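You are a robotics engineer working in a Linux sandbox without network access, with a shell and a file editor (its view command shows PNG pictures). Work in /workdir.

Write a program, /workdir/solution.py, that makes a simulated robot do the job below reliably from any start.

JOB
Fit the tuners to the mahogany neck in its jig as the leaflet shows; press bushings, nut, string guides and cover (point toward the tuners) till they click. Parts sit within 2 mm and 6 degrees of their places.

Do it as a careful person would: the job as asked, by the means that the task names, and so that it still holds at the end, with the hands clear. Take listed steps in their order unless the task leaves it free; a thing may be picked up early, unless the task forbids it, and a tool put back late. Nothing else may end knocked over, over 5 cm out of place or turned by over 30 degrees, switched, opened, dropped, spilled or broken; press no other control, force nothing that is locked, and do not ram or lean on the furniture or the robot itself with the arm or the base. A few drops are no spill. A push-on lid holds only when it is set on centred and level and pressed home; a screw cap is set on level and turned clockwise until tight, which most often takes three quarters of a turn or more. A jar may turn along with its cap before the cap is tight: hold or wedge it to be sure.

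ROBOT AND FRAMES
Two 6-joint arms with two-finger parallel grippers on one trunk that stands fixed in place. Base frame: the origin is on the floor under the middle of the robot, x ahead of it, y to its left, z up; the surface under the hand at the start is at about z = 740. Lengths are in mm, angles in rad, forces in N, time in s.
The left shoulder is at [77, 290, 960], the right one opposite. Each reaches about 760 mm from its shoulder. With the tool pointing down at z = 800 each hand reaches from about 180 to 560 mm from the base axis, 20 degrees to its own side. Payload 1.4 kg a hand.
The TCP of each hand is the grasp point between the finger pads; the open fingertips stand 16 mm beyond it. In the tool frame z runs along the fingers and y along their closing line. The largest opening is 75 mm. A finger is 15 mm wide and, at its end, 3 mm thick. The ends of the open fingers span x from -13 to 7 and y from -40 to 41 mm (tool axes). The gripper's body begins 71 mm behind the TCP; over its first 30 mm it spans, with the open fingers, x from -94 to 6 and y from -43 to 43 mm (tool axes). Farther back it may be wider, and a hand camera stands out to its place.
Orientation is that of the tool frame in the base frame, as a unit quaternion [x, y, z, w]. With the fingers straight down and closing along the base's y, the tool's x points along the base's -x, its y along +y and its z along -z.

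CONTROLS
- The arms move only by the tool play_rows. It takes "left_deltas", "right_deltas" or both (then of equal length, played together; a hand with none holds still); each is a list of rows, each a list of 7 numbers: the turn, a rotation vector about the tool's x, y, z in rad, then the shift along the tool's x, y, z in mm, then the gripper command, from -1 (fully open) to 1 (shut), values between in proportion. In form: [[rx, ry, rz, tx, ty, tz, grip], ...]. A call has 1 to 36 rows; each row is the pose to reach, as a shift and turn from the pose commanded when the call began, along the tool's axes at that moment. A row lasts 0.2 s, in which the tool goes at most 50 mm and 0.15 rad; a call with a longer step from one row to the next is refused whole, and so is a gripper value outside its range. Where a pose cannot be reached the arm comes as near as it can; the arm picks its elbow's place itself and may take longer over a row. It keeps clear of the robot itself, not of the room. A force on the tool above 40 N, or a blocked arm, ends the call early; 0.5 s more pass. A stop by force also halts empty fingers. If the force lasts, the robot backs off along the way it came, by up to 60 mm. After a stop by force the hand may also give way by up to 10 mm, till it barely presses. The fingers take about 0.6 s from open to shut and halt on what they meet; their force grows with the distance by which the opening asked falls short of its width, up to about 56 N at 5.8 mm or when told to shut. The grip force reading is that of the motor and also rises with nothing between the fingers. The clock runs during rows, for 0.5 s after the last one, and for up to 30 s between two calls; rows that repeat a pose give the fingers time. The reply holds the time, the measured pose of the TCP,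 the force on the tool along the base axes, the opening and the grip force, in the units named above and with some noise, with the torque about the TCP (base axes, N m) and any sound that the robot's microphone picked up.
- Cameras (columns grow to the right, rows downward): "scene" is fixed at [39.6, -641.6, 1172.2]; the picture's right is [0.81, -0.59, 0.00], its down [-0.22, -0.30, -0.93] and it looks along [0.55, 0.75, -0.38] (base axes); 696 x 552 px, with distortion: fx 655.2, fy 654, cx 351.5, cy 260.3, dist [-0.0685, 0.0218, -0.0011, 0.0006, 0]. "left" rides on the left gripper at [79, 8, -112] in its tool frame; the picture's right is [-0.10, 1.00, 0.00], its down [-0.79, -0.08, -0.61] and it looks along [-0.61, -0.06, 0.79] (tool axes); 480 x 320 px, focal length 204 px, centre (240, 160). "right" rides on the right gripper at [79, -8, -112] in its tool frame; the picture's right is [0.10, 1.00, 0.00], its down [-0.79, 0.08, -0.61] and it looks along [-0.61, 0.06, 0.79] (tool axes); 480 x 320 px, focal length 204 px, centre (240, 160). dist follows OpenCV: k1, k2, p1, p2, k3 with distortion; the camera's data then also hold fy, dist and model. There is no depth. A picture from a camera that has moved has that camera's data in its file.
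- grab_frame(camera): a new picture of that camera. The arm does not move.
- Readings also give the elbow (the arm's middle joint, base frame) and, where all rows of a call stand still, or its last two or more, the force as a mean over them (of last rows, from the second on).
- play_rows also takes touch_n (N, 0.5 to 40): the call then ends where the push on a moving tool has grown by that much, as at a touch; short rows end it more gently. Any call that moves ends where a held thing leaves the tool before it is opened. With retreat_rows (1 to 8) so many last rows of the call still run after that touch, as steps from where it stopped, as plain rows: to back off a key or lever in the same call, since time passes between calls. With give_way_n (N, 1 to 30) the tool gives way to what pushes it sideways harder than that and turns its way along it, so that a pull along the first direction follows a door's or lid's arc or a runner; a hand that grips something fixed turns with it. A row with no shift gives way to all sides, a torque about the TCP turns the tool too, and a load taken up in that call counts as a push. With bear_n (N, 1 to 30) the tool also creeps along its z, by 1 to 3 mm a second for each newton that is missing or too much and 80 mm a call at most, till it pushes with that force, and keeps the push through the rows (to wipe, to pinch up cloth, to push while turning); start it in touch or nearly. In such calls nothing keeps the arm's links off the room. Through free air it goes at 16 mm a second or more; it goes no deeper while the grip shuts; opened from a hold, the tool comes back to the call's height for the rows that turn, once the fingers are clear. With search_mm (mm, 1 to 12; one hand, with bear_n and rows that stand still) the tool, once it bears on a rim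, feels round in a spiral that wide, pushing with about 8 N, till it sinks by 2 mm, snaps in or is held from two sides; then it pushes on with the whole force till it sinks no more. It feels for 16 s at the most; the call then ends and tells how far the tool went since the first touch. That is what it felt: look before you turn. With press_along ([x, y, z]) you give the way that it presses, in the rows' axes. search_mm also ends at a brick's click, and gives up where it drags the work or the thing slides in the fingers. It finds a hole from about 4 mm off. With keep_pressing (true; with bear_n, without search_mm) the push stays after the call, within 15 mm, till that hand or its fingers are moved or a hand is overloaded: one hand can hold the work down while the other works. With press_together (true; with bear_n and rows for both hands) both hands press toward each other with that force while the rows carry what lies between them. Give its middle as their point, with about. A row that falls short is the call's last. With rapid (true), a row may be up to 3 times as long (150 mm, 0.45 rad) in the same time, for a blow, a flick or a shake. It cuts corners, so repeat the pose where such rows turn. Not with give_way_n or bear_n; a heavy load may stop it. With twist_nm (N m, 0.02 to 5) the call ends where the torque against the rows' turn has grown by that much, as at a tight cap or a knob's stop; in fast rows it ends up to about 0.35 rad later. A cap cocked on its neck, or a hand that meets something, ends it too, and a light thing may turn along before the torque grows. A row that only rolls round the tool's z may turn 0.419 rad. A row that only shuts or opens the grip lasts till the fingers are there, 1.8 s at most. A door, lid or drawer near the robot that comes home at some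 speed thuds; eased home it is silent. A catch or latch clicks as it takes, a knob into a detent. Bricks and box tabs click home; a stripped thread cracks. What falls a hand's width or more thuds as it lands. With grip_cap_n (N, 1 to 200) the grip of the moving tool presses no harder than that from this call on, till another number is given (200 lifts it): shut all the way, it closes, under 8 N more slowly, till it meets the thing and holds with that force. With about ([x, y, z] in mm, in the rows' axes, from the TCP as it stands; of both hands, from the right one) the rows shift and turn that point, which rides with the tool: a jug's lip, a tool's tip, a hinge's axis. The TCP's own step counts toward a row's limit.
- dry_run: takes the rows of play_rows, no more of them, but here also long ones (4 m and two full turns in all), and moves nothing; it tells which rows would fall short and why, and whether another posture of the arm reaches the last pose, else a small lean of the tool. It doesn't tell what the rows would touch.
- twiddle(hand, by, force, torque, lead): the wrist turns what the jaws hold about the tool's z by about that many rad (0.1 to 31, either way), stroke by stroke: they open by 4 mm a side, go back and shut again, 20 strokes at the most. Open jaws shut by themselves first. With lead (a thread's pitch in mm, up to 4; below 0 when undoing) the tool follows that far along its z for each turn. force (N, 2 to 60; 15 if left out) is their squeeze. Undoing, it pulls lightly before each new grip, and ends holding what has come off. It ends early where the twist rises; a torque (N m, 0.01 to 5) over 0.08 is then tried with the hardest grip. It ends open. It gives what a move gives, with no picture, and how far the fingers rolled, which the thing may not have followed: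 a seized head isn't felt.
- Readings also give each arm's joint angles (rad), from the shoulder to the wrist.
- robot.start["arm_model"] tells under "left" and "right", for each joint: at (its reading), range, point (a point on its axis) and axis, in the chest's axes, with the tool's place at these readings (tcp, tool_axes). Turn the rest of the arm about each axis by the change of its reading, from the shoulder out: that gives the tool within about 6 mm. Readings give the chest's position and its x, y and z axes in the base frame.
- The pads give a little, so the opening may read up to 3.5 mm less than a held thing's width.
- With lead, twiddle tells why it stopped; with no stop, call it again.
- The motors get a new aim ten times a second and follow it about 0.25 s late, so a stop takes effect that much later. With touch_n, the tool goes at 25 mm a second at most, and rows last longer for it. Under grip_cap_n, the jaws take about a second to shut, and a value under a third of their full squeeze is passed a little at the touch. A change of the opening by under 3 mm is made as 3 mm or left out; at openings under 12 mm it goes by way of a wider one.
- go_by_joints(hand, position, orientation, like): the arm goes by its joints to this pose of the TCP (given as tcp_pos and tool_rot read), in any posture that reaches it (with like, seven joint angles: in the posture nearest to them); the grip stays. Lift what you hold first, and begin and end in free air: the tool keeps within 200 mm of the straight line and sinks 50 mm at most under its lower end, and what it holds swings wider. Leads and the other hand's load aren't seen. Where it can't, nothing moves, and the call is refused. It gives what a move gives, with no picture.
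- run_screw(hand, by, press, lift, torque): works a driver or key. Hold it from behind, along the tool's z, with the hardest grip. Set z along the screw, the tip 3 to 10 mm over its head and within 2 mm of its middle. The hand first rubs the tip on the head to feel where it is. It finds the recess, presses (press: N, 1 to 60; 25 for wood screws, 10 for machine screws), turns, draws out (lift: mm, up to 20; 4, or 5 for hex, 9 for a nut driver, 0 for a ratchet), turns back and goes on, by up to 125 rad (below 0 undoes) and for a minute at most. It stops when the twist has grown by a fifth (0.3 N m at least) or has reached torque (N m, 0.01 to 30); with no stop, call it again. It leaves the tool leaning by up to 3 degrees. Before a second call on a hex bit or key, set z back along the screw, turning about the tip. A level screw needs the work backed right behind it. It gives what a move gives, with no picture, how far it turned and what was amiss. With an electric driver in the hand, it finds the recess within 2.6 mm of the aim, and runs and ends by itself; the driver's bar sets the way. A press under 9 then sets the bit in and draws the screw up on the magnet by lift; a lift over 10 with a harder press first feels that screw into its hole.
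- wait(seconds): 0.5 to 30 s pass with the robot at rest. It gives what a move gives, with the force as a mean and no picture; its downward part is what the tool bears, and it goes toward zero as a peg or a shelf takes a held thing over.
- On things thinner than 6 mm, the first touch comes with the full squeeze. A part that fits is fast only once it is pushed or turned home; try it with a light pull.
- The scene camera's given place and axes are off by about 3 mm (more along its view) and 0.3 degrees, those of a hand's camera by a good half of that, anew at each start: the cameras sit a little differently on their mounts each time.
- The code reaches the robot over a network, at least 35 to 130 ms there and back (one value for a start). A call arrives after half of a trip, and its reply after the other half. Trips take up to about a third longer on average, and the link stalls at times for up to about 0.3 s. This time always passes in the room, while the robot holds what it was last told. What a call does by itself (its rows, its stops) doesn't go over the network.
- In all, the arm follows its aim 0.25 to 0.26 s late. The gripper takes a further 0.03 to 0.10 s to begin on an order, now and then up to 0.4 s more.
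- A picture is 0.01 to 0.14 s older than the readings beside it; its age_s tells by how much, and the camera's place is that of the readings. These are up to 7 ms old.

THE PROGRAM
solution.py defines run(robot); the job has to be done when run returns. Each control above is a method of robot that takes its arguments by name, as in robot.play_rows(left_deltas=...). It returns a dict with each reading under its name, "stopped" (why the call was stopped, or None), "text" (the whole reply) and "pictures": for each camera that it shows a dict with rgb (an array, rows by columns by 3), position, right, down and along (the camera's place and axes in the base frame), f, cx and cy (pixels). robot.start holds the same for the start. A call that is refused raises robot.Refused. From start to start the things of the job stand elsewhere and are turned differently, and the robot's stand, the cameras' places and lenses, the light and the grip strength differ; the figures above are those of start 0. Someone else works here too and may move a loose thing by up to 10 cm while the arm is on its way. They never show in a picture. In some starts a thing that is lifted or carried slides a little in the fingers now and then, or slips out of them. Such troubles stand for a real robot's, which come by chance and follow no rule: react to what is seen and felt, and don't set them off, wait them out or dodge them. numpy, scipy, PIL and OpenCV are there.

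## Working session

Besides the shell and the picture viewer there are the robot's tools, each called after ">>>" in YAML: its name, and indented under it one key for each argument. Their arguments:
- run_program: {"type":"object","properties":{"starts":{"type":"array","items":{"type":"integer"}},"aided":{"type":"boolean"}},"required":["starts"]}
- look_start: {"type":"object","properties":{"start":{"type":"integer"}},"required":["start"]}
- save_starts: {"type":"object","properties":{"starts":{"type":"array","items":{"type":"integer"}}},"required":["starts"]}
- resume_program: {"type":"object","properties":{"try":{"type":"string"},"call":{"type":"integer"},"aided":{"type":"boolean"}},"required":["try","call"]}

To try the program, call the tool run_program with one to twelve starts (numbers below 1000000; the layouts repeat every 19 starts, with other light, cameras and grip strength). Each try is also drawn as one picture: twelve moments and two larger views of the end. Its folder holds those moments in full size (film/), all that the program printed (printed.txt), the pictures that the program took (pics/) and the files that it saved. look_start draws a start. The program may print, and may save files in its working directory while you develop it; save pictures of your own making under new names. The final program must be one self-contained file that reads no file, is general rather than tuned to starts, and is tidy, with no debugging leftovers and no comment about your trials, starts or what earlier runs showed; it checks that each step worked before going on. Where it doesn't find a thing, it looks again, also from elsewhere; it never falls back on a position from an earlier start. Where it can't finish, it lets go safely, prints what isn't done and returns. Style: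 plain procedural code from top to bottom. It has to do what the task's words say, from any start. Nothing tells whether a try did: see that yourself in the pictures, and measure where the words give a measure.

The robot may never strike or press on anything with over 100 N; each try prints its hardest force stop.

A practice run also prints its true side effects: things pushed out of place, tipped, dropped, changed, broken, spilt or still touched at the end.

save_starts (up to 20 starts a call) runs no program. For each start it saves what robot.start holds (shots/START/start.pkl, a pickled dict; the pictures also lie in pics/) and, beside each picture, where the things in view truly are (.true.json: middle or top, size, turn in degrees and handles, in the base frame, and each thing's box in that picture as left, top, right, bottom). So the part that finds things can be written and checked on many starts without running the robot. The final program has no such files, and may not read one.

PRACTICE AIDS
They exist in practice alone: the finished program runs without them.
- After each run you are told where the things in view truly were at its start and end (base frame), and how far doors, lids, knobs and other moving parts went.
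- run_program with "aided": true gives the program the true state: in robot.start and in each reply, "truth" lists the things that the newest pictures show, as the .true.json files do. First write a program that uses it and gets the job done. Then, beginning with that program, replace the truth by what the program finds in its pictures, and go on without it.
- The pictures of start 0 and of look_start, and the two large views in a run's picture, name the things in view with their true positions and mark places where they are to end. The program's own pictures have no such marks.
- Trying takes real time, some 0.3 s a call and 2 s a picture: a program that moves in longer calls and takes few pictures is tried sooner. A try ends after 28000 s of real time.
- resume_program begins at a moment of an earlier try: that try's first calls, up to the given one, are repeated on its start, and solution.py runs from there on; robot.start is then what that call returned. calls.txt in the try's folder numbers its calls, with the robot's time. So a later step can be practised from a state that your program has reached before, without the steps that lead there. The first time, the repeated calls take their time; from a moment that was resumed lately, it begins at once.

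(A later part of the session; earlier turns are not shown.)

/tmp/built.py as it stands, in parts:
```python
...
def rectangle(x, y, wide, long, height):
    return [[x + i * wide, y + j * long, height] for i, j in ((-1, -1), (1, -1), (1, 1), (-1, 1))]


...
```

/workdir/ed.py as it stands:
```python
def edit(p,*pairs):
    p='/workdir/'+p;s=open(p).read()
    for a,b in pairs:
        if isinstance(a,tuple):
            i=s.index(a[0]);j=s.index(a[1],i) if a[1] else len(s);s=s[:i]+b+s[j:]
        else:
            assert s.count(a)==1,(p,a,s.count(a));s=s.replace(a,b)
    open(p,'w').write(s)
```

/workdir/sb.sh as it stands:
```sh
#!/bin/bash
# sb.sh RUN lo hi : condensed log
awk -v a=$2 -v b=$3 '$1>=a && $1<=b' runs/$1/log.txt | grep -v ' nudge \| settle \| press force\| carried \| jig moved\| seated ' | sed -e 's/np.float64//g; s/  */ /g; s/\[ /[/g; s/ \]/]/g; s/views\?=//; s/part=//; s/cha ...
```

```bash
cd /workdir && sed -n '155,230p;440,478p' src/d_parts.py
```

```text
MAP_CORNER, MAP_SIZE = np.array([-330, -450]), (660, 1130)
# Tones of the surfaces behind the parts, and how far they vary.
BACKDROP = {"mat": (0, 0, 0, 0.035, 0.035, 0.14), "wood": (0.53, -0.08, -0.2, 0.05, 0.06, 0.16),
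            "jig": (0.43, -0.18, 0.45, 0.04, 0.07, 0.16), "nest": (-0.2, 0.62, -0.1, 0.1, 0.1, 0.2),
            "mahogany": (0.7, -0.06, -0.2, 0.08, 0.07, 0.2), "dim": (0.55, -0.15, -0.7, 0.16, 0.2, 0.4),
            "any": (0.3, 0, 0, 2, 2, 2)}


def ground_blocks():
    """What parts may rest on, as (outline of the top, backdrop of top and sides), from low to high."""
    blocks = [(np.array(rectangle(x, 100, 250, 900, TABLE)), TABLE, "any", "any") for x in (TABLE_FRONT - 248, 465)]
    for name, top, side in (("strip", "wood", "dim"), ("board", "wood", "dim"), ("jig", "jig", "dim"),
                            ("nest", "nest", "nest"), ("cork", "dim", "dim")):
        body, *slab = SLABS[name]
        frame = S.body[body]
        blocks.append((apply(frame, np.array(rectangle(*slab))), 754 if slab[-1] > 754 else TABLE, top, side))
        if name == "strip":
            blocks += [(apply(frame, circle(*peg, 8)), 749, "jig", "dim") for peg in PEGS]
    head = [(k * x, y, HEAD_TOP) for k in (1, -1) for x, y in HEAD_SIDE] + [(k * 22, NUT_EDGE, HEAD_TOP) for k in (1, -1)]
    shank = [(k * neck_half_width(y), y, FINGERBOARD_TOP) for k in (1, -1) for y in (NUT_EDGE, NECK_END)]
    if S.cradle is not None:
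        blocks += [(apply(S.cradle, np.array(rectangle(*slab))), TABLE, top, "dim") for *slab, top in CRADLE]
    if S.neck_known:
        neck = S.body["neck"]
        tops = ((head, "mahogany"), (rectangle(0, 103.5, 21.5, 2.6, 20.5), "dim"), (rectangle(0, 98.7, 21.5, 2.2, 23.2), "dim"),
                (shank, "any"), (rectangle(0, 121, 21.5, 15, FINGERBOARD_TOP), "dim"))
        blocks += [(apply(neck, np.array(outline)), neck[2, 3] + 13 * (name == "dim"), name, "dim" if name == "dim" else "any") for outline, name in tops]
    return blocks


def map_ground():
    S.ground = np.full(MAP_SIZE, TABLE, np.float32)
    for outline, _, _, _ in ground_blocks():
        fill(S.ground, (outline[:, :2] - MAP_CORNER)[:, ::-1], float(outline[:, 2].mean()))
    S.footing = cv2.erode(S.ground, np.ones((3, 3)))


def ground_at(points, ground=None):
    cells = np.clip((points[..., :2] - MAP_CORNER + 0.5).astype(int), 0, np.subtract(MAP_SIZE, 1))
    return (S.ground if ground is None else ground)[cells[..., 0], cells[..., 1]]


def evidence(view):
    """For each material, a map of how well each pixel speaks for it rather than for the bare bench."""
    if getattr(view, "maps", None) is not None:
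        return view.maps
    labels = np.zeros(PICTURE, np.uint8)
    for outline, foot, top, side in ground_blocks():
        for points, name in ((np.vstack([outline, outline * [1, 1, 0] + foot * Z]), side), (outline, top)):
            fill(labels, silhouette(view.camera, points), list(BACKDROP).index(name))
    table = np.array(list(BACKDROP.values()), np.float32)[labels]
    mean = cv2.GaussianBlur(table[..., :3], (0, 0), 1.1)
    variance = cv2.GaussianBlur(table[..., :3] ** 2 + table[..., 3:] ** 2, (0, 0), 1.1) - mean**2
    tone, rgb = cv2.GaussianBlur(view.tone, (0, 0), 0.6), cv2.GaussianBlur(view.rgb, (0, 0), 0.6)
    grain = (2.2 / (rgb[..., [0, 2, 1]] + 2)) ** 2
    away = tone - mean
    away[..., 2] = np.where(away[..., 2] < 0, away[..., 2] / 4, away[..., 2])
    strange = np.clip((np.sqrt(np.sum(away**2 / (variance + grain), -1)) - 1.8) / 1.8, 0, 1)
    red, blue, light = np.moveaxis(tone, -1, 0)

    def within(value, low, high, margin):
        return np.clip(np.minimum(value - low, high - value) / margin + 1, 0, 1)

    glare = within(rgb[..., 1], 238, 999, 20)
    ivory = within(red, 0.24, 0.35, 0.08) * within(blue, -0.06, 0.13, 0.07) * (0.6 + 0.4 * within(light, 0.2, 9, 0.5))
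    brass = within(blue, -9, -0.3, 0.17) * within(red, 0.1, 0.8, 0.2)
    steel = within(red, 0.17, 0.33, 0.1) * within(blue, 0.11, 0.3, 0.1)
    ivory, brass, steel = np.maximum(ivory, glare * (blue > -0.05)), np.maximum(brass, glare * 0.8), np.maximum(steel, glare * (blue > 0.05))
    dark = within(light, -9, -0.9, 0.6)
    view.maps = np.array([strange * (1.7 * ivory + 0.3) - 1, strange * (1.7 * brass + 0.3) - 1, 1.2 * dark - 0.4,
                          strange * (0.8 * steel + 0.8) - 0.6, strange * (0.6 - 0.4 * ivory * (light > 0.2)) - 0.12,
                          strange * (0.7 * ivory + 0.6) - 0.3], np.float32)
    view.maps[:, (labels == list(BACKDROP).index("any")) | (view.mask > 0)] = 0
    view.slopes = np.dstack([cv2.Sobel(np.sqrt(view.rgb + 2), cv2.CV_32F, *order, scale=1 / 8) for order in ((1, 0), (0, 1))])
    return view.maps

def middle_of(part):
    return apply(part.frame, np.array([S.shapes[part.kind].weight], float))[0]


def distance_to(part, point):
    """How far a point is, seen from above, from what shows of a part."""
    skin = apply(part.frame, S.shapes[part.kind].skin[:, :3])
    return length((skin - point)[skin[:, 2] > ground_at(skin, S.footing) - 2, :2]).min(initial=np.inf)


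def overlap(part, another):
    return distance_to(part, middle_of(another)) < 2.5


def lies_within(part, area):
    return all(low < at < high for at, (low, high) in zip(middle_of(part), area))


def is_doubtful(part):
    return part.edges < 0.3 and not (part.fitted or part.lodged)


def find_parts(views, area, known):
    """The parts that the views show within an area, ((least x, greatest x), (least y, greatest y)), besides those known."""
    found, fitted = [], [part.kind for part in known if part.fitted]
    for material, size, least in ((IVORY, 5, 0.18), (BRASS, 3.5, 0.2), (STEEL, 3, 0.13)):
        wanted = [kind for kind, model in S.shapes.items() if material in model.anchors and fitted.count(kind) < model.needed]
        for spot in spots_of(views, material, size, least, area) if wanted else []:
            showing = views_on(views, spot)
            if not showing or any(distance_to(part, spot) < 3 for part in [*known, *(each for each in found if not is_doubtful(each))]):
                continue
            part = identify(wanted, showing, spot, material)
            if abs(resting_lift(S.shapes[part.kind], part.frame)) < 4 and part.colour > 0.15 and part.edges > 0.12 and part.colour + 3 * part.edges > 0.95:
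                found.append(part)
    kept = []
    for part in sorted(found, key=lambda part: -part.score):
        if not any(overlap(better, part) for better in [*kept, *known]):
            kept.append(part)
    return kept
```

```bash
cd /workdir && cat src/a_base.py | sed -n 1,110p; ls runs | tail -20
```

```text
"""Fits tuners, neck, bushings, nut, cover and string guides as the leaflet shows.

Lengths are in mm and angles in rad. Poses are 4 x 4 matrices in the bench frame: the origin lies
on the floor under the middle of the blue nest, y runs along the jig toward the heel, z is up.
"""
import cv2
import numpy as np
from scipy.spatial.transform import Rotation


class Record:
    """A bundle of named values."""

    def __init__(self, **values):
        vars(self).update(values)


S = Record()  # all that the program knows about the robot and the bench
HANDS = ("left", "right")
SIDE = {"left": 1.0, "right": -1.0}
X, Y, Z = np.eye(3)
DEG = np.pi / 180


class Setback(Exception):
    """A step did not work out and has to be tried afresh."""


class Defeat(Exception):
    """A step did not work out however often it was tried."""


# ---------------------------------------------------------------- geometry

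def turn(vector):
    return Rotation.from_rotvec(vector).as_matrix()


def turn_of(matrix):
    return Rotation.from_matrix(matrix[..., :3, :3]).as_rotvec()


def pose(rotation=np.eye(3), position=(0, 0, 0)):
    rotation, position = np.asarray(rotation, float), np.asarray(position, float)
    result = np.zeros(np.broadcast_shapes(rotation.shape[:-2], position.shape[:-1]) + (4, 4))
    result[..., :3, :3], result[..., :3, 3], result[..., 3, 3] = rotation, position, 1
    return result


def inverse(frame):
    return np.linalg.inv(frame)


def apply(frame, points):
    return points @ np.swapaxes(frame[..., :3, :3], -1, -2) + frame[..., None, :3, 3]


def shifted(frame, shift):
    return pose(frame[..., :3, :3], frame[..., :3, 3] + shift)


def twisted(frame, twist, centre=None):
    """The frame turned by twist[:3] about the centre and shifted by twist[3:]."""
    centre = frame[:3, 3] if centre is None else centre
    rotation = turn(twist[:3])
    return pose(rotation @ frame[:3, :3], rotation @ (frame[:3, 3] - centre) + centre + twist[3:])


def twist_between(start, end):
    return np.r_[turn_of(end[:3, :3] @ start[:3, :3].T), end[:3, 3] - start[:3, 3]]


def length(vectors):
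    return np.sqrt(np.sum(np.square(vectors), axis=-1))


def unit(vectors):
    return vectors / (length(vectors)[..., None] + 1e-12)


def pointing_down(yaw=0.0, pitch=0.0, roll=0.0):
    """Tool orientation; a positive pitch swings the fingers away from the hand's camera."""
    return turn(Z * yaw) @ turn(-Y * pitch) @ turn(X * roll) @ np.diag([-1.0, 1, -1])


# ---------------------------------------------------------------- arm model

JOINTS = [0, 1, 3, 4, 5, 6]
LOWER = np.array([-2.583, -1.536, 0.035, -1.536, 0.035, -2.059])
UPPER = np.array([3.019, 2.059, 3.054, 1.536, 3.107, 2.059])
WRIST = np.array([-43.0, 0, -167])
UPPER_ARM, FOREARM, WRIST_LINK, ELBOW_BEND = 264.0, 252.2, 73.5, 0.2402


def joint_angles(hand, tool):
    """Inverse kinematics for tool poses in the base frame; NaN where out of reach."""
    side, rotation = SIDE[hand], tool[..., :3, :3]
    wrist = tool[..., :3, 3] + rotation @ WRIST - [60, 300 * side, 960]
    azimuth = np.arctan2(wrist[..., 1], wrist[..., 0])
    out = np.stack([np.cos(azimuth), np.sin(azimuth), 0 * azimuth], -1)
    across = np.stack([-out[..., 1], out[..., 0], 0 * azimuth], -1)
    fingers = rotation[..., 2]
    dip = np.arctan2(np.sum(fingers * out, -1), fingers[..., 2]) % (2 * np.pi)
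    swing = np.pi / 2 + side * np.arcsin(np.clip(np.sum(fingers * across, -1), -1, 1))
    axis = -np.cos(dip)[..., None] * out + np.sin(dip)[..., None] * Z
    roll = np.arctan2(np.sum(axis * rotation[..., 1], -1), -np.sum(axis * rotation[..., 0], -1))
    radius = np.hypot(wrist[..., 0], wrist[..., 1]) - 20 - WRIST_LINK * np.sin(dip)
    height = wrist[..., 2] - WRIST_LINK * np.cos(dip)
    cosine = (radius**2 + height**2 - UPPER_ARM**2 - FOREARM**2) / (2 * UPPER_ARM * FOREARM)
    bend = np.arccos(np.where(abs(cosine) < 1, cosine, np.nan))
079_start13
079_start14
079_start16
079_start33
079_start52
080_start103
080_start106
080_start108
080_start109
080_start111
080_start118
080_start136
080_start139
080_start59
081_start103
082_start103
083_start103
084_start103
084_start139
085_start139
```

View /workdir/start0/pics/000_scene.png

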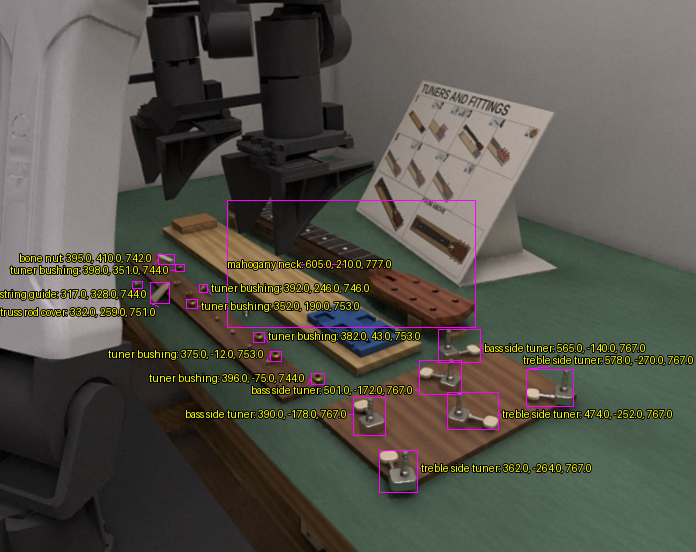

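```bash
cd /workdir && grep -n "def rectangle" -A4 src/*.py && grep -n "TABLE_FRONT" src/*.py | cut -c1-190 && cat src/z_run.py src/i_job.py
```

```text
src/c_bench.py:37:def rectangle(x, y, wide, long, height):
src/c_bench.py-38-    return [[x + i * wide, y + j * long, height] for i, j in ((-1, -1), (1, -1), (1, 1), (-1, 1))]
src/c_bench.py-39-
src/c_bench.py-40-
src/c_bench.py-41-def circle(x, y, radius, height, count):
src/c_bench.py:5:TABLE, TABLE_FRONT = 740.0, -210.0
src/d_parts.py:165:    blocks = [(np.array(rectangle(x, 100, 250, 900, TABLE)), TABLE, "any", "any") for x in (TABLE_FRONT - 248, 465)]
src/f_survey.py:54:BENCH_AREAS = (((TABLE_FRONT, 80), (-90, 540)), ((TABLE_FRONT, 210), (-350, -90)))
src/f_survey.py:180:    recount(views, ((TABLE_FRONT, 310), (-440, 620)))
src/g_plan.py:198:    grid = np.array([(x, y, 0.0) for x in range(int(TABLE_FRONT + radius) + 25, 170, 4) for y in range(-300, 420, 12)])
src/g_plan.py:304:        if resting_lift(model, shifted(part.frame, course)).max() < 2 and hub[0] + way[0] > TABLE_FRONT + 20 and -330 < hub[1] + way[1] < 540:


# ---------------------------------------------------------------- the job

def lay_down(hand):
    """Lowers whatever is between the fingers until it touches, and lets go of it."""
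    arm = S.arm[hand]
    arm.held, arm.load = None, 0.0
    glide(hand, shifted(tool_pose(hand), (TABLE + 12 - tool_pose(hand)[2, 3]) * Z), 5, touch_n=12)
    set_fingers(hand, arm.width + 25)


def free_hands():
    """Leaves both hands open and up, setting down what they still hold."""
    for hand, arm in S.arm.items():
        if arm.held and arm.held.kind == "neck":
            put_neck_down()
        elif arm.held:
            rise(hand)
            set_aside(hand)
        if arm.load:
            bear(hand, 0.0)
        if arm.grip > 0.9 and arm.width > 20:
            lay_down(hand)
        elif arm.grip > 0.6:
            set_fingers(hand, 22)
        rise(hand)


def see_jig():
    """Finds the jig again, which may have been dragged a little; what stands in it has gone along."""
    before = S.body["jig"]
    for _ in range(3):
        known = S.body["jig"]
        disturb("jig", [0, 0, 0.02, 6, 6, 0], 240 * Y, ["neck"] if neck_is_on_posts() else [])
        views = overview(apply(known, np.outer([-50, 30, 490], Y))[:, :2], 250, 30.0)
        if neck_is_on_posts() and sum(view.neck_matches for view in views) < 60:
            seat = inverse(S.body["neck"]) @ S.body["jig"]
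            see_neck()
            if abs(S.body["neck"][2, 3] - NECK_LEVEL) < 2:
                S.body["jig"] = S.body["neck"] @ seat
        note("jig", moved=twist_between(known, S.body["jig"]))
        if length(twist_between(known, S.body["jig"])[3:]) < 3:
            break
    for part in S.parts:
        if part.fitted or part.lodged:
            part.frame = S.body["jig"] @ inverse(before) @ part.frame


def accomplish(task, step, *details):
    """Takes a step of the job, and takes it afresh after each setback."""
    outer = S.setbacks
    for S.setbacks in range(14):
        try:
            free_hands()
            if S.setbacks and S.neck_known:
                see_jig()
            if S.missed_at is not None:
                spot, S.missed_at = S.missed_at, None
                search_round(spot)
            step(*details)
            S.setbacks = outer
            for arm in S.arm.values():
                arm.refused = []
            return
        except (Setback, S.robot.Refused) as trouble:
            print(f"{task}: {trouble}")
            note("setback", trouble=str(trouble))
    raise Defeat


def check_neck():
    """Sets the neck straight again if the pressing has shifted it."""
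    see_neck()
    note("final", off=list(neck_offsets(neck_goal())))
    if not neck_is_down(1.8):
        mount_neck()


def withdraw():
    """Takes the hands away from the work; what can't be set down in good order is lowered until it touches."""
    for hand, arm in S.arm.items():
        try:
            free_hands()
        except (Setback, S.robot.Refused):
            pass
        try:
            if arm.held:
                lay_down(hand)
            park(hand)
        except (Setback, S.robot.Refused) as trouble:
            print(f"The {hand} hand stays where it is: {trouble}")


# The steps in the leaflet's order: name, function, and the function's arguments.
STEPS = [("finding the things", survey), ("the tuners", seat_tuners), ("the neck", mount_neck),
         *((f"bushing {k + 1}", fit_part, "bushing", (x, y, 8.1)) for k, (x, y) in enumerate(POSTS)),
         ("the nut", fit_part, "nut", (0, 103.55, 20.3)), ("the cover", fit_part, "cover", (0, 74, 7.9)),
         *((f"string guide {k + 1}", fit_part, "guide", (x, y, 7.6)) for k, (x, y) in enumerate(GUIDE_HOLES)),
         ("the last check of the neck", check_neck)]


def run(robot):
    begin(robot)
    work()


def work():
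    try:
        for step in STEPS[S.done:]:
            accomplish(*step)
            S.done += 1
            checkpoint(step[0])
        print("All parts are fitted.")
    except Defeat:
        print("Not done:", ", ".join(step[0] for step in STEPS[S.done:]))
    withdraw()


# ---------------------------------------------------------------- the tuners

POCKET_FLOOR, POCKET_DEPTH, POST_OFFSET = 759.7, 5.3, 1.8
TUNER_LIMITS = (2.4, -2.0, 2.0, 4.5 * DEG)


def tuner_place(x, y):
    return "far tuner" if x > 0 else "near tuner", S.body["jig"] @ pose(turn(Z * np.pi * (x < 0)), (x, y + POST_OFFSET, POCKET_FLOOR))


def part_at(kind, goal):
    """The part of this kind that is fitted at a goal, or None."""
    return next((part for part in S.parts if part.fitted and part.kind == kind and length(part.frame[:3, 3] - goal[:3, 3]) < 12), None)


def seat_tuner(x, y):
    part = found_in_place(*tuner_place(x, y), POCKET_DEPTH)
    if part is None:
        hand = fetch(*tuner_place(x, y))
        hold_over(hand, tuner_place(x, y)[1][None], POCKET_DEPTH + 7)
        goal = tuner_place(x, y)[1]
        lower_into(hand, goal, POCKET_DEPTH, 0)
        bring(hand, goal, 1.5, 0.7, 1)
        part = let_go(hand)
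        disturb("jig", [0, 0, 0.0005, 0.2, 0.2, 0], 240 * Y)
    if not confirm(part, tuner_place(x, y)[1], POCKET_DEPTH, *TUNER_LIMITS):
        raise Setback(f"the {part.kind} doesn't sit in its place")


def seat_tuners():
    """Fills the nest, the far row first, and then looks whether all six tuners are still in place."""
    for x, y in sorted(POSTS, key=lambda post: -post[0]):
        if not part_at(*tuner_place(x, y)):
            accomplish("a tuner", seat_tuner, x, y)
            checkpoint("a tuner")
    map_obstacles()
    views = close_views(S.body["jig"][:3, 3] + 775 * Z, 50, 3)
    for x, y in POSTS:
        part = part_at(*tuner_place(x, y))
        seen = refit(part.kind, views, part.frame, np.diag([0.02, 0.02, 0.05, 1, 1, 0.5]), star([0, 0, 0, 1.5, 1.5, 0]))
        note("seated", part=seen, off=twist_between(tuner_place(x, y)[1], seen.frame))
        part.fitted = is_there(seen) and sits_well(seen.frame, tuner_place(x, y)[1], False, *TUNER_LIMITS)
        part.frame, part.lodged = seen.frame, is_there(seen) and not part.fitted
    if not all(part_at(*tuner_place(x, y)) for x, y in POSTS):
        raise Setback("a tuner has left its place")
```

```bash
cd /workdir && python - <<'E'
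from ed import edit
edit('src/d_parts.py',
('''    blocks = [(np.array(rectangle(x, 100, 250, 900, TABLE)), TABLE, "any", "any") for x in (TABLE_FRONT - 248, 465)]
''','''    blocks = [(np.array(rectangle(x, y, 250, 900, TABLE)), TABLE, "any", "any") for x, y in OFF_THE_MAT]
'''),
('''def ground_blocks():''','''OFF_THE_MAT = ((TABLE_FRONT - 248, 100), (465, 840), (560, 100))  # the floor, the leaflet and the back of the table


def ground_blocks():'''))
import re
s=open('src/d_parts.py').read()
s=s.replace('''            "any": (0.3, 0, 0, 2, 2, 2)}


OFF_THE_MAT''','''            "any": (0.3, 0, 0, 2, 2, 2)}
OFF_THE_MAT''')
open('src/d_parts.py','w').write(s)
E
sed -n 155,170p src/d_parts.py; cat mk.py; ls runs/080_start59 | head -30; ./sb.sh 080_start59 200 300 200 | head -60
```

```text
MAP_CORNER, MAP_SIZE = np.array([-330, -450]), (660, 1130)
# Tones of the surfaces behind the parts, and how far they vary.
BACKDROP = {"mat": (0, 0, 0, 0.035, 0.035, 0.14), "wood": (0.53, -0.08, -0.2, 0.05, 0.06, 0.16),
            "jig": (0.43, -0.18, 0.45, 0.04, 0.07, 0.16), "nest": (-0.2, 0.62, -0.1, 0.1, 0.1, 0.2),
            "mahogany": (0.7, -0.06, -0.2, 0.08, 0.07, 0.2), "dim": (0.55, -0.15, -0.7, 0.16, 0.2, 0.4),
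            "any": (0.3, 0, 0, 2, 2, 2)}
OFF_THE_MAT = ((TABLE_FRONT - 248, 100), (465, 840), (560, 100))  # the floor, the leaflet and the back of the table


def ground_blocks():
    """What parts may rest on, as (outline of the top, backdrop of top and sides), from low to high."""
    blocks = [(np.array(rectangle(x, y, 250, 900, TABLE)), TABLE, "any", "any") for x, y in OFF_THE_MAT]
    for name, top, side in (("strip", "wood", "dim"), ("board", "wood", "dim"), ("jig", "jig", "dim"),
                            ("nest", "nest", "nest"), ("cork", "dim", "dim")):
        body, *slab = SLABS[name]
        frame = S.body[body]
# mk.py CHECKPOINT|- 'body' : writes an experiment as solution.py
import sys,textwrap
ck=sys.argv[1];body=sys.stdin.read()
open('/workdir/solution.py','w').write('''import os;os.environ['OMP_NUM_THREADS']='1';os.environ['OPENBLAS_NUM_THREADS']='1'
import sys;sys.path.insert(0,'/workdir')
from lib import *
from rec import Tape,DevStop
def run(robot):
    robot=Tape(robot);t0=time.time()
    try:
        %s
%s
    except (Setback,DevStop) as e: print('STOP',repr(e))
    finally: savelog();print(robot.n,'%%.0fs'%%(time.time()-t0))
'''%("begin(robot)" if ck=='-' else "restore(robot,'/workdir/runs/%s.pkl')"%ck,textwrap.indent(body,' '*8)))
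calls.txt
ck_131.pkl
ck_218.pkl
ck_86.pkl
film
film.png
log.txt
notes.pkl
notes.pkls
pics
printed.txt
solution.py
202 held m328/132 <far tuner [22.8 0.6 770.4] t2 c0.83 e0.68> ch=[-1.5 -0.5 -0.1 0.2 -1.6 0.3]
206 tap aim=[0. 0. 0.] over=[0. -0.5 7.1] off=[0.4 -0.1 1.1]
207 sink z=0.90
218 measure m301/157,m379/125 <far tuner [21.2 1.7 759.6] t0 c0.86 e0.53> off=[-0.3 -0. -0.6 0. -0.1 -0.1]
218 checkpoint name=a tuner
228 inspect m201/88,m264/36 <near tuner [18.6 -223.7 749.2] t0 c0.90 e0.52> found=<near tuner [18.4 -223.4 749.3] t0 c0.89 e0.50>
239 inspect m168/23,m61/0 <near tuner [-93.4 -203.6 749.3] t0 c0.92 e0.49> found=<near tuner [-93.6 -203.4 749.5] t0 c0.89 e0.47>
248 inspect m188/138,m52/0 <near tuner [113.7 -250.4 749.] t0 c0.67 e0.39> found=<near tuner [113.3 -250.5 749.8] t1 c0.90 e0.50>
259 inspect m85/0,m125/0 <nut [-171.2 360.4 750.] t94 c0.82 e0.53> found=<cover [-163. 359. 742.7] t38 c0.81 e0.53>
262 >> play_rows left hand out of reach, approached as far as the arm can: row 11 (row 11: the arm would meet the robot's body; short by 5.0 mm and 0.14 rad)
263 >> play_rows left hand out of reach, approached as far as the arm can: row 1 (row 1: the arm would meet the robot's body; short by 7.0 mm and 0.14 rad)
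264 >> play_rows left hand out of reach, approached as far as the arm can: row 1 (row 1: the arm would meet the robot's body; short by 6.0 mm and 0.105 rad)
265 >> play_rows left hand out of reach, approached as far as the arm can: row 1 (row 1: the arm would meet the robot's body; short by 8.0 mm and 0.105 rad)
267 >> dry_run left hand would fall short: row 1, 2, 3, 4, 5, 6 (row 1: the arm would meet the robot's body; short by 20.0 mm and 0.314 rad; another posture of the arm reaches the last pose)
271 inspect m261/0,m287/54 <nut [-129.2 416.3 752.5] t88 c1.00 e0.61> found=<nut [-129.1 416.4 751.4] t90 c0.98 e0.73>
271 slots lead=0.24
```

```bash
cd /workdir && cat src/h_handle.py
```

```text
# ---------------------------------------------------------------- looking closely

def landmarks_in(cameras):
    """Roughly how many landmarks each of these cameras would have near by in its picture."""
    frames = np.array([S.body[name] for name in BODY_STATE])[S.marks[::6, 16].astype(int)]
    local = apply(inverse(cameras), apply(frames, S.marks[::6, None, :3])[:, 0])
    x, y, depth = np.moveaxis(local, -1, 0)
    return np.sum((abs(x) < 1.1 * depth) & (y > -0.75 * depth) & (y < 0.2 * depth) & (depth < 300), 1)


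def close_views(spot, radius, count=2, earlier=()):
    """Looks at a spot from near by, each time from another side; gives these views along with the earlier ones."""
    def likeness(sight):
        return 3 * np.exp(-(length(sights - sight) / 0.55) ** 2)

    choices = np.array([(yaw, pitch, roll, distance) for yaw in range(-160, 161, 20) for pitch in (-40, -25, -10, 8, 22, 34, 46)
                        for roll in (0, -40, 40) for distance in (115, 135, 160, 190, 230) if distance > 3.5 * radius])
    yaws, pitches, rolls, distances = choices.T * [[DEG], [DEG], [DEG], [1]]
    rotations = np.array([pointing_down(*angles) for angles in zip(yaws, pitches, rolls)])
    sights = rotations @ [-np.sin(0.24), 0, np.cos(0.24)]
    line = spot - sights[:, None] * np.arange(12, 90, 3.0)[:, None]
    over_shelf = spot + S.origin + sights * (SHELF[2] - spot[2]) / sights[:, 2:]
    common = (4 * np.any(ground_at(line) > line[..., 2] - 3, 1) + np.clip((SHELF[:2] + radius + 20 - abs(over_shelf[:, :2])).min(1) / 2, 0, 20)
              + distances / 50 + 2 * abs(pitches - 0.4) + 3 * abs(rolls) + 10 * np.maximum(sights[:, 2] + 0.65, 0))
    common += sum(likeness(unit(spot - view.camera[:3, 3])) for view in earlier)
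    tools, costs = {}, {}
    for hand in HANDS:
        tools[hand] = pose(rotations, spot - sights * distances[:, None] - rotations @ S.arm[hand].mount[:3, 3])
        costs[hand] = common + 0.4 * reach_cost(hand, tools[hand])
        chosen, width = costs[hand] < np.inf, S.arm[hand].width
        near = tools[hand][chosen]
        costs[hand][chosen] += (body_cost(hand, near, width, 10) + clash_cost(shifted(near, -14 * Z), width)
                                + 3 * np.exp(-landmarks_in(near @ S.arm[hand].mount) / 10))
    views = []
    for _ in range(count + 3):
        hand = min(HANDS, key=lambda each: costs[each].min() - 1.0 * (each == S.active))
        k = costs[hand].argmin()
        if len(views) == count or costs[hand][k] == np.inf:
            break
        for each in HANDS:
            costs[each] += likeness(sights[k])
        costs[hand][k] = np.inf
        if can_reach(hand, [tools[hand][k]]):
            travel(hand, tools[hand][k], np.inf)
            views.append(look(hand))
    if not views:
        raise Setback("no camera gets near")
    return [*earlier, *views]


def inspect(part):
    """Replaces a loose part by what close views show there; gives the nearest such part, or None."""
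    map_obstacles()
    model, spot = S.shapes[part.kind], middle_of(part)
    part.tries += 1
    area = [(spot[k] - model.radius - 8, spot[k] + model.radius + 8) for k in (0, 1)]
    S.parts = [each for each in S.parts if each is not part and not (is_doubtful(each) and lies_within(each, area))]
    views = []
    for _ in range(1 if is_doubtful(part) and part.tries == 1 else 2):
        views = close_views(apply(part.frame, model.hull).mean(0), model.radius, 2, views)
        found = [each for each in find_parts(views, area, S.parts) if each.colour + 4 * each.edges > 1.5 - 0.06 * S.setbacks]
        if found:
            break
    S.parts += found
    note("inspect", views=views, part=part, found=found)
    seen = min(found, key=lambda each: length(middle_of(each) - spot) + 15 * (each.kind != part.kind), default=None)
    if seen:
        seen.tries, seen.failed = part.tries, part.failed
        if seen.kind == "nut":
            find_nut_top(seen, views)
        if not S.shapes[seen.kind].spins:
            seen.frame = upright_spin(seen.frame)
    return seen


def find_loose(kind, near):
    """Inspects the parts that look like this kind until one proves to be so, and searches the bench when none is left."""
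    def rank(part):
        glint = is_doubtful(part) and any(each.fitted and distance_to(each, middle_of(part)) < 25 for each in S.parts)
        return (length(middle_of(part) - near) + 300 * part.tries + 500 * is_doubtful(part) + 2000 * (part.kind != kind)
                + 3000 * glint - 1e4 * part.lodged)

    searched = False
    for _ in range(20):
        alike = [part for part in S.parts if not part.fitted and S.shapes[part.kind].colour == S.shapes[kind].colour
                 and (part.kind == kind or not (part.tries or part.lodged))]
        if not alike and searched:
            break
        if not alike:
            search_bench()
            searched = True
            continue
        part = min(alike, key=rank)
        seen = part if part.lodged else inspect(part)
        if seen and seen.kind == kind:
            return seen
        if not seen and part.kind == kind and rank(part) < 3000:
            search_round(middle_of(part))
    raise Setback(f"no loose {kind} is in sight")


def refit(kind, views, frame, modes, steps=np.zeros((0, 6))):
    """Fits a part near an expected pose, starting from that pose and from these twists of it.

    The modes are the twists by which the pose may be off.
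    """
    model = S.shapes[kind]
    prior, hub = inverse(modes.T @ modes), apply(frame, np.array([model.weight], float))[0]
    twists = np.vstack([np.zeros(6), steps])
    frames = refine(model, views, np.array([twisted(frame, twist, hub) for twist in twists]), prior, twists, False, (2.0, 1.4, 1.0, 0.8))
    score, colour, edges = appraise(model, views, frames)
    k = np.argmax(score - 0.012 * abs(score.max()) * np.sqrt(np.sum(twists @ prior * twists, 1)))
    return Record(kind=kind, frame=frames[k], score=score[k], colour=colour[k], edges=edges[k])


def star(*sizes):
    """Twists of these sizes along each of the six axes, either way."""
    steps = np.vstack([np.diag(size) for size in sizes])
    return np.vstack([steps, -steps])[np.tile(steps.any(1), 2)]


def is_there(seen):
    return seen.colour + 2 * seen.edges > 0.45 and seen.edges > 0.12 and seen.colour > -0.15


def measure(kind, goal, rise, count):
    """How a part sits that should be at a goal, or up to so far above it; None if it isn't to be seen there."""
    model = S.shapes[kind]
    map_obstacles()
    views = close_views(apply(goal, model.hull).mean(0), model.radius, count)
    steps = np.vstack([star([0.2, 0.2, 0, 1.5, 1.5, 0]) + np.r_[np.zeros(5), lift] for lift in np.arange(0, rise + 1, 3)])
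    seen = refit(kind, views, goal, np.diag([0.1, 0.1, 0.1, 2, 2, 3]), steps)
    note("measure", views=views, part=seen, off=twist_between(goal, seen.frame))
    return seen.frame if is_there(seen) and seen.edges > 0.21 and seen.colour + 2 * seen.edges > 0.85 else None


def slot_signs(frame, view):
    """How much darker a nut in this pose is where its string slots would be than between them; negative if no darker."""
    sight = unit(apply(inverse(frame), view.camera[None, :3, 3])[0] - [0, 0, 9.5])
    bands = [(np.linspace((0, -1.7, 9.5), (0, 1.7, 9.5), 8), sight[2]),
             (np.linspace((0, 2.25, 8.1), (0, 2.25, 9.9), 8) * [1, np.sign(sight[1]), 1], abs(sight[1]))]
    places = np.linspace(-1, 1, 5)[:, None, None] + np.arange(-17.5, 18, 3.5)[:, None] + np.linspace(-0.6, 0.6, 5)
    signs = 0.0
    for band, facing in bands:
        pixels = project(view.camera, (band + places[..., None, None] * X) @ frame[:3, :3].T + frame[:3, 3])[0]
        if facing > 0.2 and not sample(view.mask, pixels, cv2.INTER_NEAREST).any():
            light = sample(view.rgb.mean(2), pixels, cv2.INTER_CUBIC)
            light = light.mean(3).min(2) / light.max()
            signs += facing * (np.mean(light[:, 1::2] - (light[:, :-1:2] + light[:, 2::2]) / 2, 1).max() - 0.05)
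    return signs


def find_nut_top(nut, views):
    """Settles which long edge of the nut is its top, with more views if these leave it in doubt."""
    flipped = nut.frame @ pose(turn(np.pi * X), 9.5 * Z)
    lead = sum(slot_signs(nut.frame, view) - slot_signs(flipped, view) for view in views)
    note("slots", lead=lead)
    if abs(lead) < 0.12:
        lead = sum(slot_signs(nut.frame, view) - slot_signs(flipped, view) for view in close_views(middle_of(nut), 22, 4, views))
        note("slots", lead=lead)
    if lead < 0:
        nut.frame = flipped


# ---------------------------------------------------------------- picking up and setting down

def approach_of(tool):
    """The way up that keeps a part between the open fingers."""
    return unit(Z - tool[:3, 1] * tool[2, 1])


def squeezed(kind, frame, grip):
    """A part's pose in the tool frame once the pads have lined it up as the grip intends."""
    closing = grip[:3, 1]
    wanted = frame[:3, :3].T @ Y
    closing = unit(wanted * [1, 1, 0]) if kind not in ("nut", "cover") else closing
    centre = apply(frame, grip[None, :3, 3] + 12 * grip[:3, 2])[0]
    frame = twisted(frame, np.r_[np.cross(frame[:3, :3] @ closing, Y), 0, 0, 0], centre)
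    return shifted(frame, Y * (inverse(grip)[1, 3] - frame[1, 3]))


def feasible_move(part, goal, detour):
    """The best move for a part among those that the robot says it can make, or None."""
    map_obstacles(part)
    for _ in range(12):
        move = plan_move(part, goal, detour)
        if move.cost == np.inf:
            break
        tool = part.frame @ move.grip
        part.failed.append((move.hand, tool))
        set_fingers(move.hand, move.width + OPENING)
        if can_reach(move.hand, [shifted(tool, 25 * approach_of(tool)), tool]):
            return move
    return None


def drag(part):
    """Bears lightly on a part that the fingers can't get round, and drags it into the open."""
    for _ in range(8):
        cost, hand, tool, tip, way = plan_drag(part)
        if cost < np.inf and set_fingers(hand, 0) and can_reach(hand, [shifted(tool, 20 * Z), tool, shifted(tool, way)]):
            break
    else:
        raise Setback(f"no arm gets at the {part.kind}")
    note("drag", cost=cost, hand=hand, way=way, part=part)
    travel(hand, shifted(tool, 20 * Z))
    look(hand)
    for height in (10, 4, 0):
        settle(hand, shifted(tool, height * Z), 1.2, 1.2, 3, tip)
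    bear(hand, -3.0)
    glide(hand, shifted(tool_pose(hand), way + 4 * unit(way)), 3)
    bear(hand, 0.0)
    glide(hand, shifted(tool, way + 25 * Z), 8)
    set_fingers(hand, 25)
    part.frame, part.failed = shifted(part.frame, way - 3 * unit(way)), []


def reach_round(hand, tool, easing):
    """Lowers the open fingers round a part, and tells whether they got there; the limits ease by so much with each attempt.

    Fingertips that stop a little short stand on the ground. If they stop far short, they stand on the part.
    """
    for attempt in range(7):
        settle(hand, shifted(tool, 4 * approach_of(tool)), 1.3, 2, 3, pace=5)
        settle(hand, tool, 1.7, 0.8, 3)
        miss, slack = miss_of(hand, tool), 1 + easing * attempt
        if miss[2] < -3.6 - 0.4 * S.setbacks:
            break
        if length(miss[:2]) < 1.7 * slack and miss[2] < 0.8 * slack:
            return True
    return False


def lifts_neck(hand):
    """Raises the hand a little, and tells whether the neck's landmarks have then left their places."""
    matches = look(hand).neck_matches
    glide(hand, shifted(tool_pose(hand), 7 * Z), 3)
    now = look(hand).neck_matches
    note("lifts", before=matches, now=now)
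    return now < 0.45 * matches - 5


def pick(part, move, goal):
    hand, arm = move.hand, S.arm[move.hand]
    tool = part.frame @ move.grip
    perched, part.lodged = neck_is_on_posts() and middle_of(part)[2] > NECK_LEVEL, False
    way, height = approach_of(tool), 28 if part.kind.endswith("tuner") or perched else 17
    travel(hand, shifted(tool, (height + 4) * way))
    settle(hand, shifted(tool, height * way), 2.5, 3, 2, pace=6)
    view = look(hand)
    seen = refit(part.kind, [view], part.frame, np.diag([0.01, 0.01, 0.02, 1, 1, 0.1]), star([0, 0, 0, 2, 2, 0]))
    note("before", view=view, part=seen, change=twist_between(part.frame, seen.frame))
    if not is_there(seen):
        raise Setback(f"the {part.kind} isn't where it was")
    tool = seen.frame @ move.grip
    settle(hand, shifted(tool, (height - 7) * way), 1.5, 3, 3, pace=5)
    if not reach_round(hand, tool, 0.1 if perched else 0.25):
        glide(hand, shifted(tool, height * way), 5)
        raise Setback(f"the fingers don't get round the {part.kind}")
    set_fingers(hand, 0)
    reached = tool_pose(hand)
    note("shut", miss=twist_between(tool, reached), width=arm.width)
    frame = squeezed(part.kind, inverse(reached) @ seen.frame, move.grip)
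    arm.held = Record(kind=part.kind, frame=frame, width=move.width, source=reached, goal=goal)
    check_grip(hand)
    S.parts.remove(part)
    if perched and lifts_neck(hand):
        glide(hand, reached, 3)
        let_go(hand)
        raise Setback(f"the neck comes along with the {part.kind}")
    glide(hand, shifted(reached, 25 * way), 8)


def held_poses(kind, view, tool, frame):
    """The best fits of a part between the pads: if it has crept a little from this pose, and if it has slid."""
    hub, (x, y, z) = apply(frame, np.array([S.shapes[kind].weight], float))[0], tool[:3, :3].T
    swing, cock = (np.r_[axis, np.cross(axis, hub - tool[:3, 3] - 12 * z)] for axis in (y, np.cross(y, frame[:3, 2])))
    spin = np.r_[frame[:3, 2], np.cross(frame[:3, 2], hub - frame[:3, 3])] * kind.endswith("tuner")
    modes = np.array([swing, spin if S.shapes[kind].spins else cock, np.r_[0, 0, 0, x], np.r_[0, 0, 0, z]])
    crept = [0.012, 0.06 if S.shapes[kind].spins else 0.008, 0.8, 0.8]
    return [refit(kind, [view], frame, np.vstack([modes * sizes, np.diag([0.008] * 3 + [0.25] * 3)]),
                  np.vstack([modes * sizes * share for share in (-2.5, -1.5, -0.7, 0.7, 1.5, 2.5)]))
            for sizes in np.array([crept, [0.2, 0.15, 3, 3]])[..., None]]


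def see_held(hand):
    """Corrects where the held part sits in the fingers, and tells whether it was seen there."""
    view, held, tool = look(hand), S.arm[hand].held, tool_pose(hand)
    frame = tool @ held.frame
    crept, slid = held_poses(held.kind, view, tool, frame)
    plausible = held.kind == "nut" and crept.edges > 0.4  # a nut's shaded side hardly shows, so a wrong pose may fit better
    seen = slid if slid.edges > max(crept.edges + (0.15 if S.shapes[held.kind].spins else 0.1), 0.36) and slid.score > crept.score and not plausible else crept
    note("held", view=view, part=seen, change=twist_between(frame, seen.frame), slid=seen is slid, other=(round(crept.edges, 2), round(slid.edges, 2)))
    if seen.edges < 0.27 or not is_there(seen):
        return False
    held.frame = inverse(tool) @ seen.frame
    if seen is slid and seen.frame[:3, 2] @ frame[:3, 2] < np.cos((9 if held.kind == "bushing" else 5) * DEG):
        raise Setback(f"the {held.kind} has slid in the fingers")
    return True


def hover(hand, frame, height):
    """Brings the held part so high over a pose, and looks how it sits in the fingers."""
    tool = frame @ inverse(S.arm[hand].held.frame)
    travel(hand, shifted(tool, (height + 6) * Z))
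    settle(hand, shifted(tool, height * Z), 2, 2, 2, pace=6)
    return see_held(hand)


def hold_over(hand, goals, height):
    """Brings the held part over the handiest of these goals, and gives that goal."""
    held = S.arm[hand].held
    map_obstacles()
    tools = goals @ inverse(held.frame)
    costs = np.min([fitting_cost(hand, shifted(tools, lift * Z), held.width + OPENING) + 2 * lift for lift in (0.5, 1.5, 3)], 0)
    for k in np.argsort(costs)[:4]:
        if costs[k] < np.inf and can_reach(hand, [shifted(tools[k], height * Z), tools[k]]):
            if not hover(hand, goals[k], height) and held.kind == "bushing" and S.setbacks < 4:
                raise Setback("the bushing isn't to be seen where it should be in the fingers")
            return goals[k]
    raise Setback(f"the {held.kind} can't be brought to its place in this grip")


def bring(hand, frame, across, along, tries):
    """Nudges the held part to a pose, minding its foot most; gives how far the foot is then off."""
    held = S.arm[hand].held
    tool, foot = frame @ inverse(held.frame), held.frame[:3, 3]
    settle(hand, tool, across, along, tries, foot, lever=S.shapes[held.kind].lever)
    return -miss_of(hand, tool, foot)


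def bear_down(hand, frame, height):
    """Nudges the held part once toward this height over a pose; gives how far from that pose its foot then is."""
    return bring(hand, shifted(frame, height * Z), 0, 0, 1) + height * Z


def press_held(hand, forces):
    held = S.arm[hand].held
    press(hand, (held.frame @ [0, 0, FITS[held.kind].face / 2, 1])[:3], forces)


def beside_post(hand, goal):
    """Whether the hand holds a bushing that is too far from its goal to be on the post."""
    held = S.arm[hand].held
    return held.kind == "bushing" and length((tool_pose(hand) @ held.frame - goal)[:2, 3]) > 4.8


def lower_into(hand, goal, rim, floor):
    """Lowers the held part into a recess, from its rim down to a floor, both so far above a goal.

    As long as it lands on the rim, it is lifted and tried where the recess is then likeliest to be,
    given that the camera tells least about distances along its line of sight.
    """
    sight = unit(goal[:3, 3] - (tool_pose(hand) @ S.arm[hand].mount)[:3, 3])
    strays = np.mgrid[-7:7.1:0.25, -7:7.1:0.25, :1].reshape(3, -1).T
    odds = (2 + length(strays - 0.5 * sight * [1, 1, 0]) ** 2 - 0.8 * (strays @ sight - 0.5 * sight[:2] @ sight[:2]) ** 2) ** -2
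    kind, landings, depth = S.arm[hand].held.kind, [rim - 0.4], min(3.2, 0.55 * (rim - floor))
    for tap in range(21):
        stray, level = strays[odds.argmax()], np.clip(np.median(landings) + 0.4, rim, rim + 1.5)
        aim = twisted(goal, np.r_[0, 0, 0.5 * DEG * np.sqrt(tap) * np.sin(1.7 * tap), stray])
        if tap and tap % 7 == 0:
            bring(hand, shifted(goal, (rim + 7) * Z), 2, 2, 2)
            see_held(hand)
        over = bring(hand, shifted(aim, (level + 1.8) * Z), 0.7, 1.0, 4) + (level + 1.8) * Z
        off = over if over[2] < level - depth else bear_down(hand, aim, level - 5)
        if off[2] > level + 0.4:
            off = bear_down(hand, aim, level - 5)
        note("tap", aim=stray, over=over, off=off)
        there = shifted(aim, off * [1, 1, 0])
        if off[2] < level - 1.2:
            off[2] = bear_down(hand, there, max(level - 6, floor - 1))[2]
            note("sink", z=off[2])
        if kind == "guide" and level - depth <= off[2] < np.median(landings) - 1.5 and S.clicks < 1:
            press_held(hand, FORCES[:2])
        if S.clicks > 0:
            return
        if off[2] < level - depth:
            if not beside_post(hand, goal) and bring(hand, shifted(there, floor * Z), 3, 0.8, 3)[2] < 4.2 and not beside_post(hand, goal):
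                return
            bring(hand, shifted(there, (level + 2) * Z), 3, 1.5, 2)
        landings.append(max(off[2], rim - 1.5))
        for touched in [stray, *np.linspace(stray + over, stray + off, 3) * [1, 1, 0]]:
            odds *= 1 - 0.27 * np.exp(-(length(strays - touched) / 1.1) ** 2)
    raise Setback(f"the {kind} won't go into its place")


def let_go(hand):
    """Opens the fingers a little and lifts them clear."""
    arm, tool = S.arm[hand], tool_pose(hand)
    held, arm.held = arm.held, None
    S.parts.append(new_part(held.kind, tool @ held.frame, edges=1.0))
    set_fingers(hand, max(held.width + OPENING, 13))
    glide(hand, shifted(tool, 30 * approach_of(tool)), 6)
    return S.parts[-1]


def set_aside(hand):
    """Sets the held part down where it can be gripped afresh, or else where it was taken from."""
    held = S.arm[hand].held
    map_obstacles()
    finishing = {each: finishing_costs(each, held.kind, held.goal) for each in HANDS}
    for _ in range(4):
        _, tool, cost = staging(hand, held.kind, inverse(held.frame)[None], np.array([held.width + OPENING]), np.zeros(1), held.goal, finishing)
        if cost < np.inf and can_reach(hand, [shifted(tool, 12 * Z), tool]):
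            frame = tool @ held.frame
            break
    else:
        frame = held.source @ held.frame
        frame = shifted(frame, np.clip(resting_lift(S.shapes[held.kind], frame), 0, 3) * Z)
    hover(hand, frame, 12)
    bring(hand, shifted(frame, 4 * Z), 2, 1.5, 2)
    bring(hand, shifted(frame, -0.3 * Z), 2.5, 0.8, 2)
    note("aside", off=twist_between(frame, tool_pose(hand) @ held.frame), part=Record(kind=held.kind, frame=frame))
    return let_go(hand)


def fetch(kind, goal):
    """Gets a loose part of this kind into a hand, in a grip that serves to bring it to the goal."""
    part = find_loose(kind, goal[:3, 3])
    for detour in (3.5, 5, 7, 10, 14, 20):
        move, stuck = feasible_move(part, goal, detour), part.lodged
        note("plan", move=move)
        if move is None and stuck:
            part.lodged = False
            raise Setback(f"the {kind} is stuck where no arm gets at it")
        if move is None:
            drag(part)
        else:
            pick(part, move, goal)
            if move.direct and not stuck:
                return move.hand
            part = set_aside(move.hand)
        S.missed_at, part = middle_of(part), inspect(part)
        if part is None or part.kind != kind:
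            raise Setback(f"the {kind} isn't where it was put")
        S.missed_at = None
    raise Setback(f"the {kind} won't come to hand")


def sits_well(frame, goal, round_part, across, low, high, lean):
    """Whether a pose is so near a goal: sideways, in height and in its turn."""
    off = twist_between(goal, frame)
    return length(off[3:5]) < across and low < off[5] < high and length(off[:2]) < lean and (round_part or abs(off[2]) < lean)


def enter(kind, frame):
    """Lists a part at this pose, in the stead of whatever was thought to be there."""
    part = new_part(kind, frame, edges=1.0)
    S.parts = [each for each in S.parts if (each.fitted and each.kind != kind) or not overlap(part, each)] + [part]
    return part


def found_in_place(kind, goal, rise):
    """After a setback: the part that has come to stand at a goal all the same, or None."""
    if not S.setbacks or any(part.lodged for part in S.parts):
        return None
    frame = measure(kind, goal, rise, 2)
    if frame is None or not sits_well(frame, goal, not S.shapes[kind].spins, 2.5, -2, rise, 9 * DEG):
        return None
    return enter(kind, frame)


def confirm(part, goal, rise, *limits):
    """Looks whether a part is in its place, and once more if it doesn't seem so; if not, it counts as loose again."""
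    for count, reach in ((2, rise), (4, 14 if part.kind == "bushing" else rise + 3)):
        frame = measure(part.kind, goal, reach, count)
        part.fitted = frame is not None and sits_well(frame, goal, not S.shapes[part.kind].spins, *limits)
        part.frame, part.lodged = part.frame if frame is None else frame, frame is not None and not part.fitted
        if part.fitted:
            break
    return part.fitted
```

```bash
cd /workdir && for r in runs/080_start*; do echo "== $r $(wc -l < $r/calls.txt) calls; $(tail -1 $r/calls.txt | cut -c1-80)"; grep -v "^$" $r/printed.txt | cut -c1-110 | sort | uniq -c | sort -rn | head -12; done; cat t63.py | head -60
```

```text
== runs/080_start103 2611 calls; 2611 2958.3 s play_rows
     12 the neck: the neck isn't to be found
      3 a tuner: the far tuner isn't in the fingers as it should be
      1 the neck: the neck won't go down over the posts
      1 the neck: the neck doesn't lie true
      1 a tuner: the far tuner isn't where it was put
      1 Not done: the neck, bushing 1, bushing 2, bushing 3, bushing 4, bushing 5, bushing 6, the nut, the cover, stri
      1 2611 1662s
== runs/080_start106 2427 calls; 2427 3014.7 s play_rows
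      4 string guide 2: the guide has slid in the fingers
      2 string guide 1: the guide has slid in the fingers
      1 the neck: the neck isn't in the fingers as it should be
      1 bushing 4: the bushing has slid in the fingers
      1 bushing 1: the bushing has slid in the fingers
      1 bushing 1: the bushing doesn't sit in its place
      1 All parts are fitted.
      1 2427 1661s
== runs/080_start108 1783 calls; 1783 2227.7 s play_rows
      1 the neck: the neck doesn't lie true
      1 bushing 6: the bushing has slid in the fingers
      1 bushing 3: the bushing isn't to be seen where it should be in the fingers
      1 All parts are fitted.
      1 1783 1336s
== runs/080_start109 2051 calls; 2051 2579.2 s play_rows
      1 the cover: the cover won't go into its place
      1 bushing 5: the bushing isn't to be seen where it should be in the fingers
      1 All parts are fitted.
      1 2051 1605s
== runs/080_start111 2302 calls; 2302 3034.1 s play_rows
      2 bushing 6: the bushing has slid in the fingers
      1 the nut: the nut won't go into its slot
      1 the nut: the nut isn't in the fingers as it should be
      1 the nut: the nut has slid in the fingers
      1 the neck: the neck doesn't lie true
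      1 bushing 3: the bushing doesn't sit in its place
      1 All parts are fitted.
      1 2302 1839s
== runs/080_start118 1592 calls; 1592 2045.1 s play_rows
      1 the cover: the left hand didn't get to its place
      1 string guide 1: the guide has slid in the fingers
      1 All parts are fitted.
      1 1592 1199s
== runs/080_start136 1927 calls; 1927 2547.4 s play_rows
      3 string guide 2: the guide has slid in the fingers
      1 string guide 1: the guide isn't where it was
      1 string guide 1: the guide has slid in the fingers
      1 bushing 6: the bushing has slid in the fingers
      1 bushing 5: the bushing isn't in the fingers as it should be
      1 bushing 5: the bushing has slid in the fingers
      1 All parts are fitted.
      1 1927 1434s
== runs/080_start139 2637 calls; 2637 3270.3 s play_rows
      5 finding the things: the nest wasn't found
      2 bushing 3: the bushing has slid in the fingers
      2 bushing 1: the bushing isn't in the fingers as it should be
      1 bushing 6: the bushing isn't to be seen where it should be in the fingers
      1 bushing 4: the bushing isn't where it was
      1 bushing 4: the bushing isn't to be seen where it should be in the fingers
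      1 bushing 4: the bushing isn't in the fingers as it should be
      1 bushing 2: the bushing isn't to be seen where it should be in the fingers
      1 bushing 1: the bushing isn't to be seen where it should be in the fingers
      1 All parts are fitted.
      1 2637 1750s
== runs/080_start59 4500 calls; 4500 6986.1 s play_rows
      7 a tuner: no loose far tuner is in sight
      1 a tuner: the far tuner isn't where it was
      1 STOP DevStop()
      1 4501 4397s
import sys;from lib import *
kind=sys.argv[1];rows=[];ims=[]
for d in sorted(sum([glob.glob(f'runs/{r}*') for r in sys.argv[2:]],[])):
    run=d.split('/')[1]
    try: org=pickle.load(open(sorted(glob.glob(d+'/ck_*.pkl'))[0],'rb'))['origin']
    except Exception: continue
    for e in entries(run,lambda e:e['what']=='held' and kind in e['part'].kind):
        p=e['part'];m=mid(p)+org
        c=[t for t in e['truth'] or [] if kind in t['name']]
        if not c: continue
        t=min(c,key=lambda t:length(np.array(t['centre'])-m))
        if length(np.array(t['centre'])-m)>25: continue
        err=abs(tilt(p)-(t.get('tilt') or 0))
        rows.append((run,e['call'],round(tilt(p)),t.get('tilt'),round(float(p.colour),2),round(float(p.edges),2),err,e['slid']))
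        if (err>9 or p.edges<0.3) and tilt(p)<20: ims.append(text(overlay(e['view'],[p],mid(p),14,170),'%s %d t%s e%.2f'%(run[1:3]+run[9:],e['call'],t.get('tilt'),p.edges)))
up=[r for r in rows if r[2]<20]
print(len(rows),len(up))
for lo,hi in((0,.2),(.2,.27),(.27,.35),(.35,.45),(.45,1.1)):
    k=[r[6] for r in up if lo<=r[5]<hi]
    print(lo,hi,len(k),np.round(sorted(k)[-8:]),np.median(k) if k else '')
mont(ims[:40],8,'v/a.png')
```

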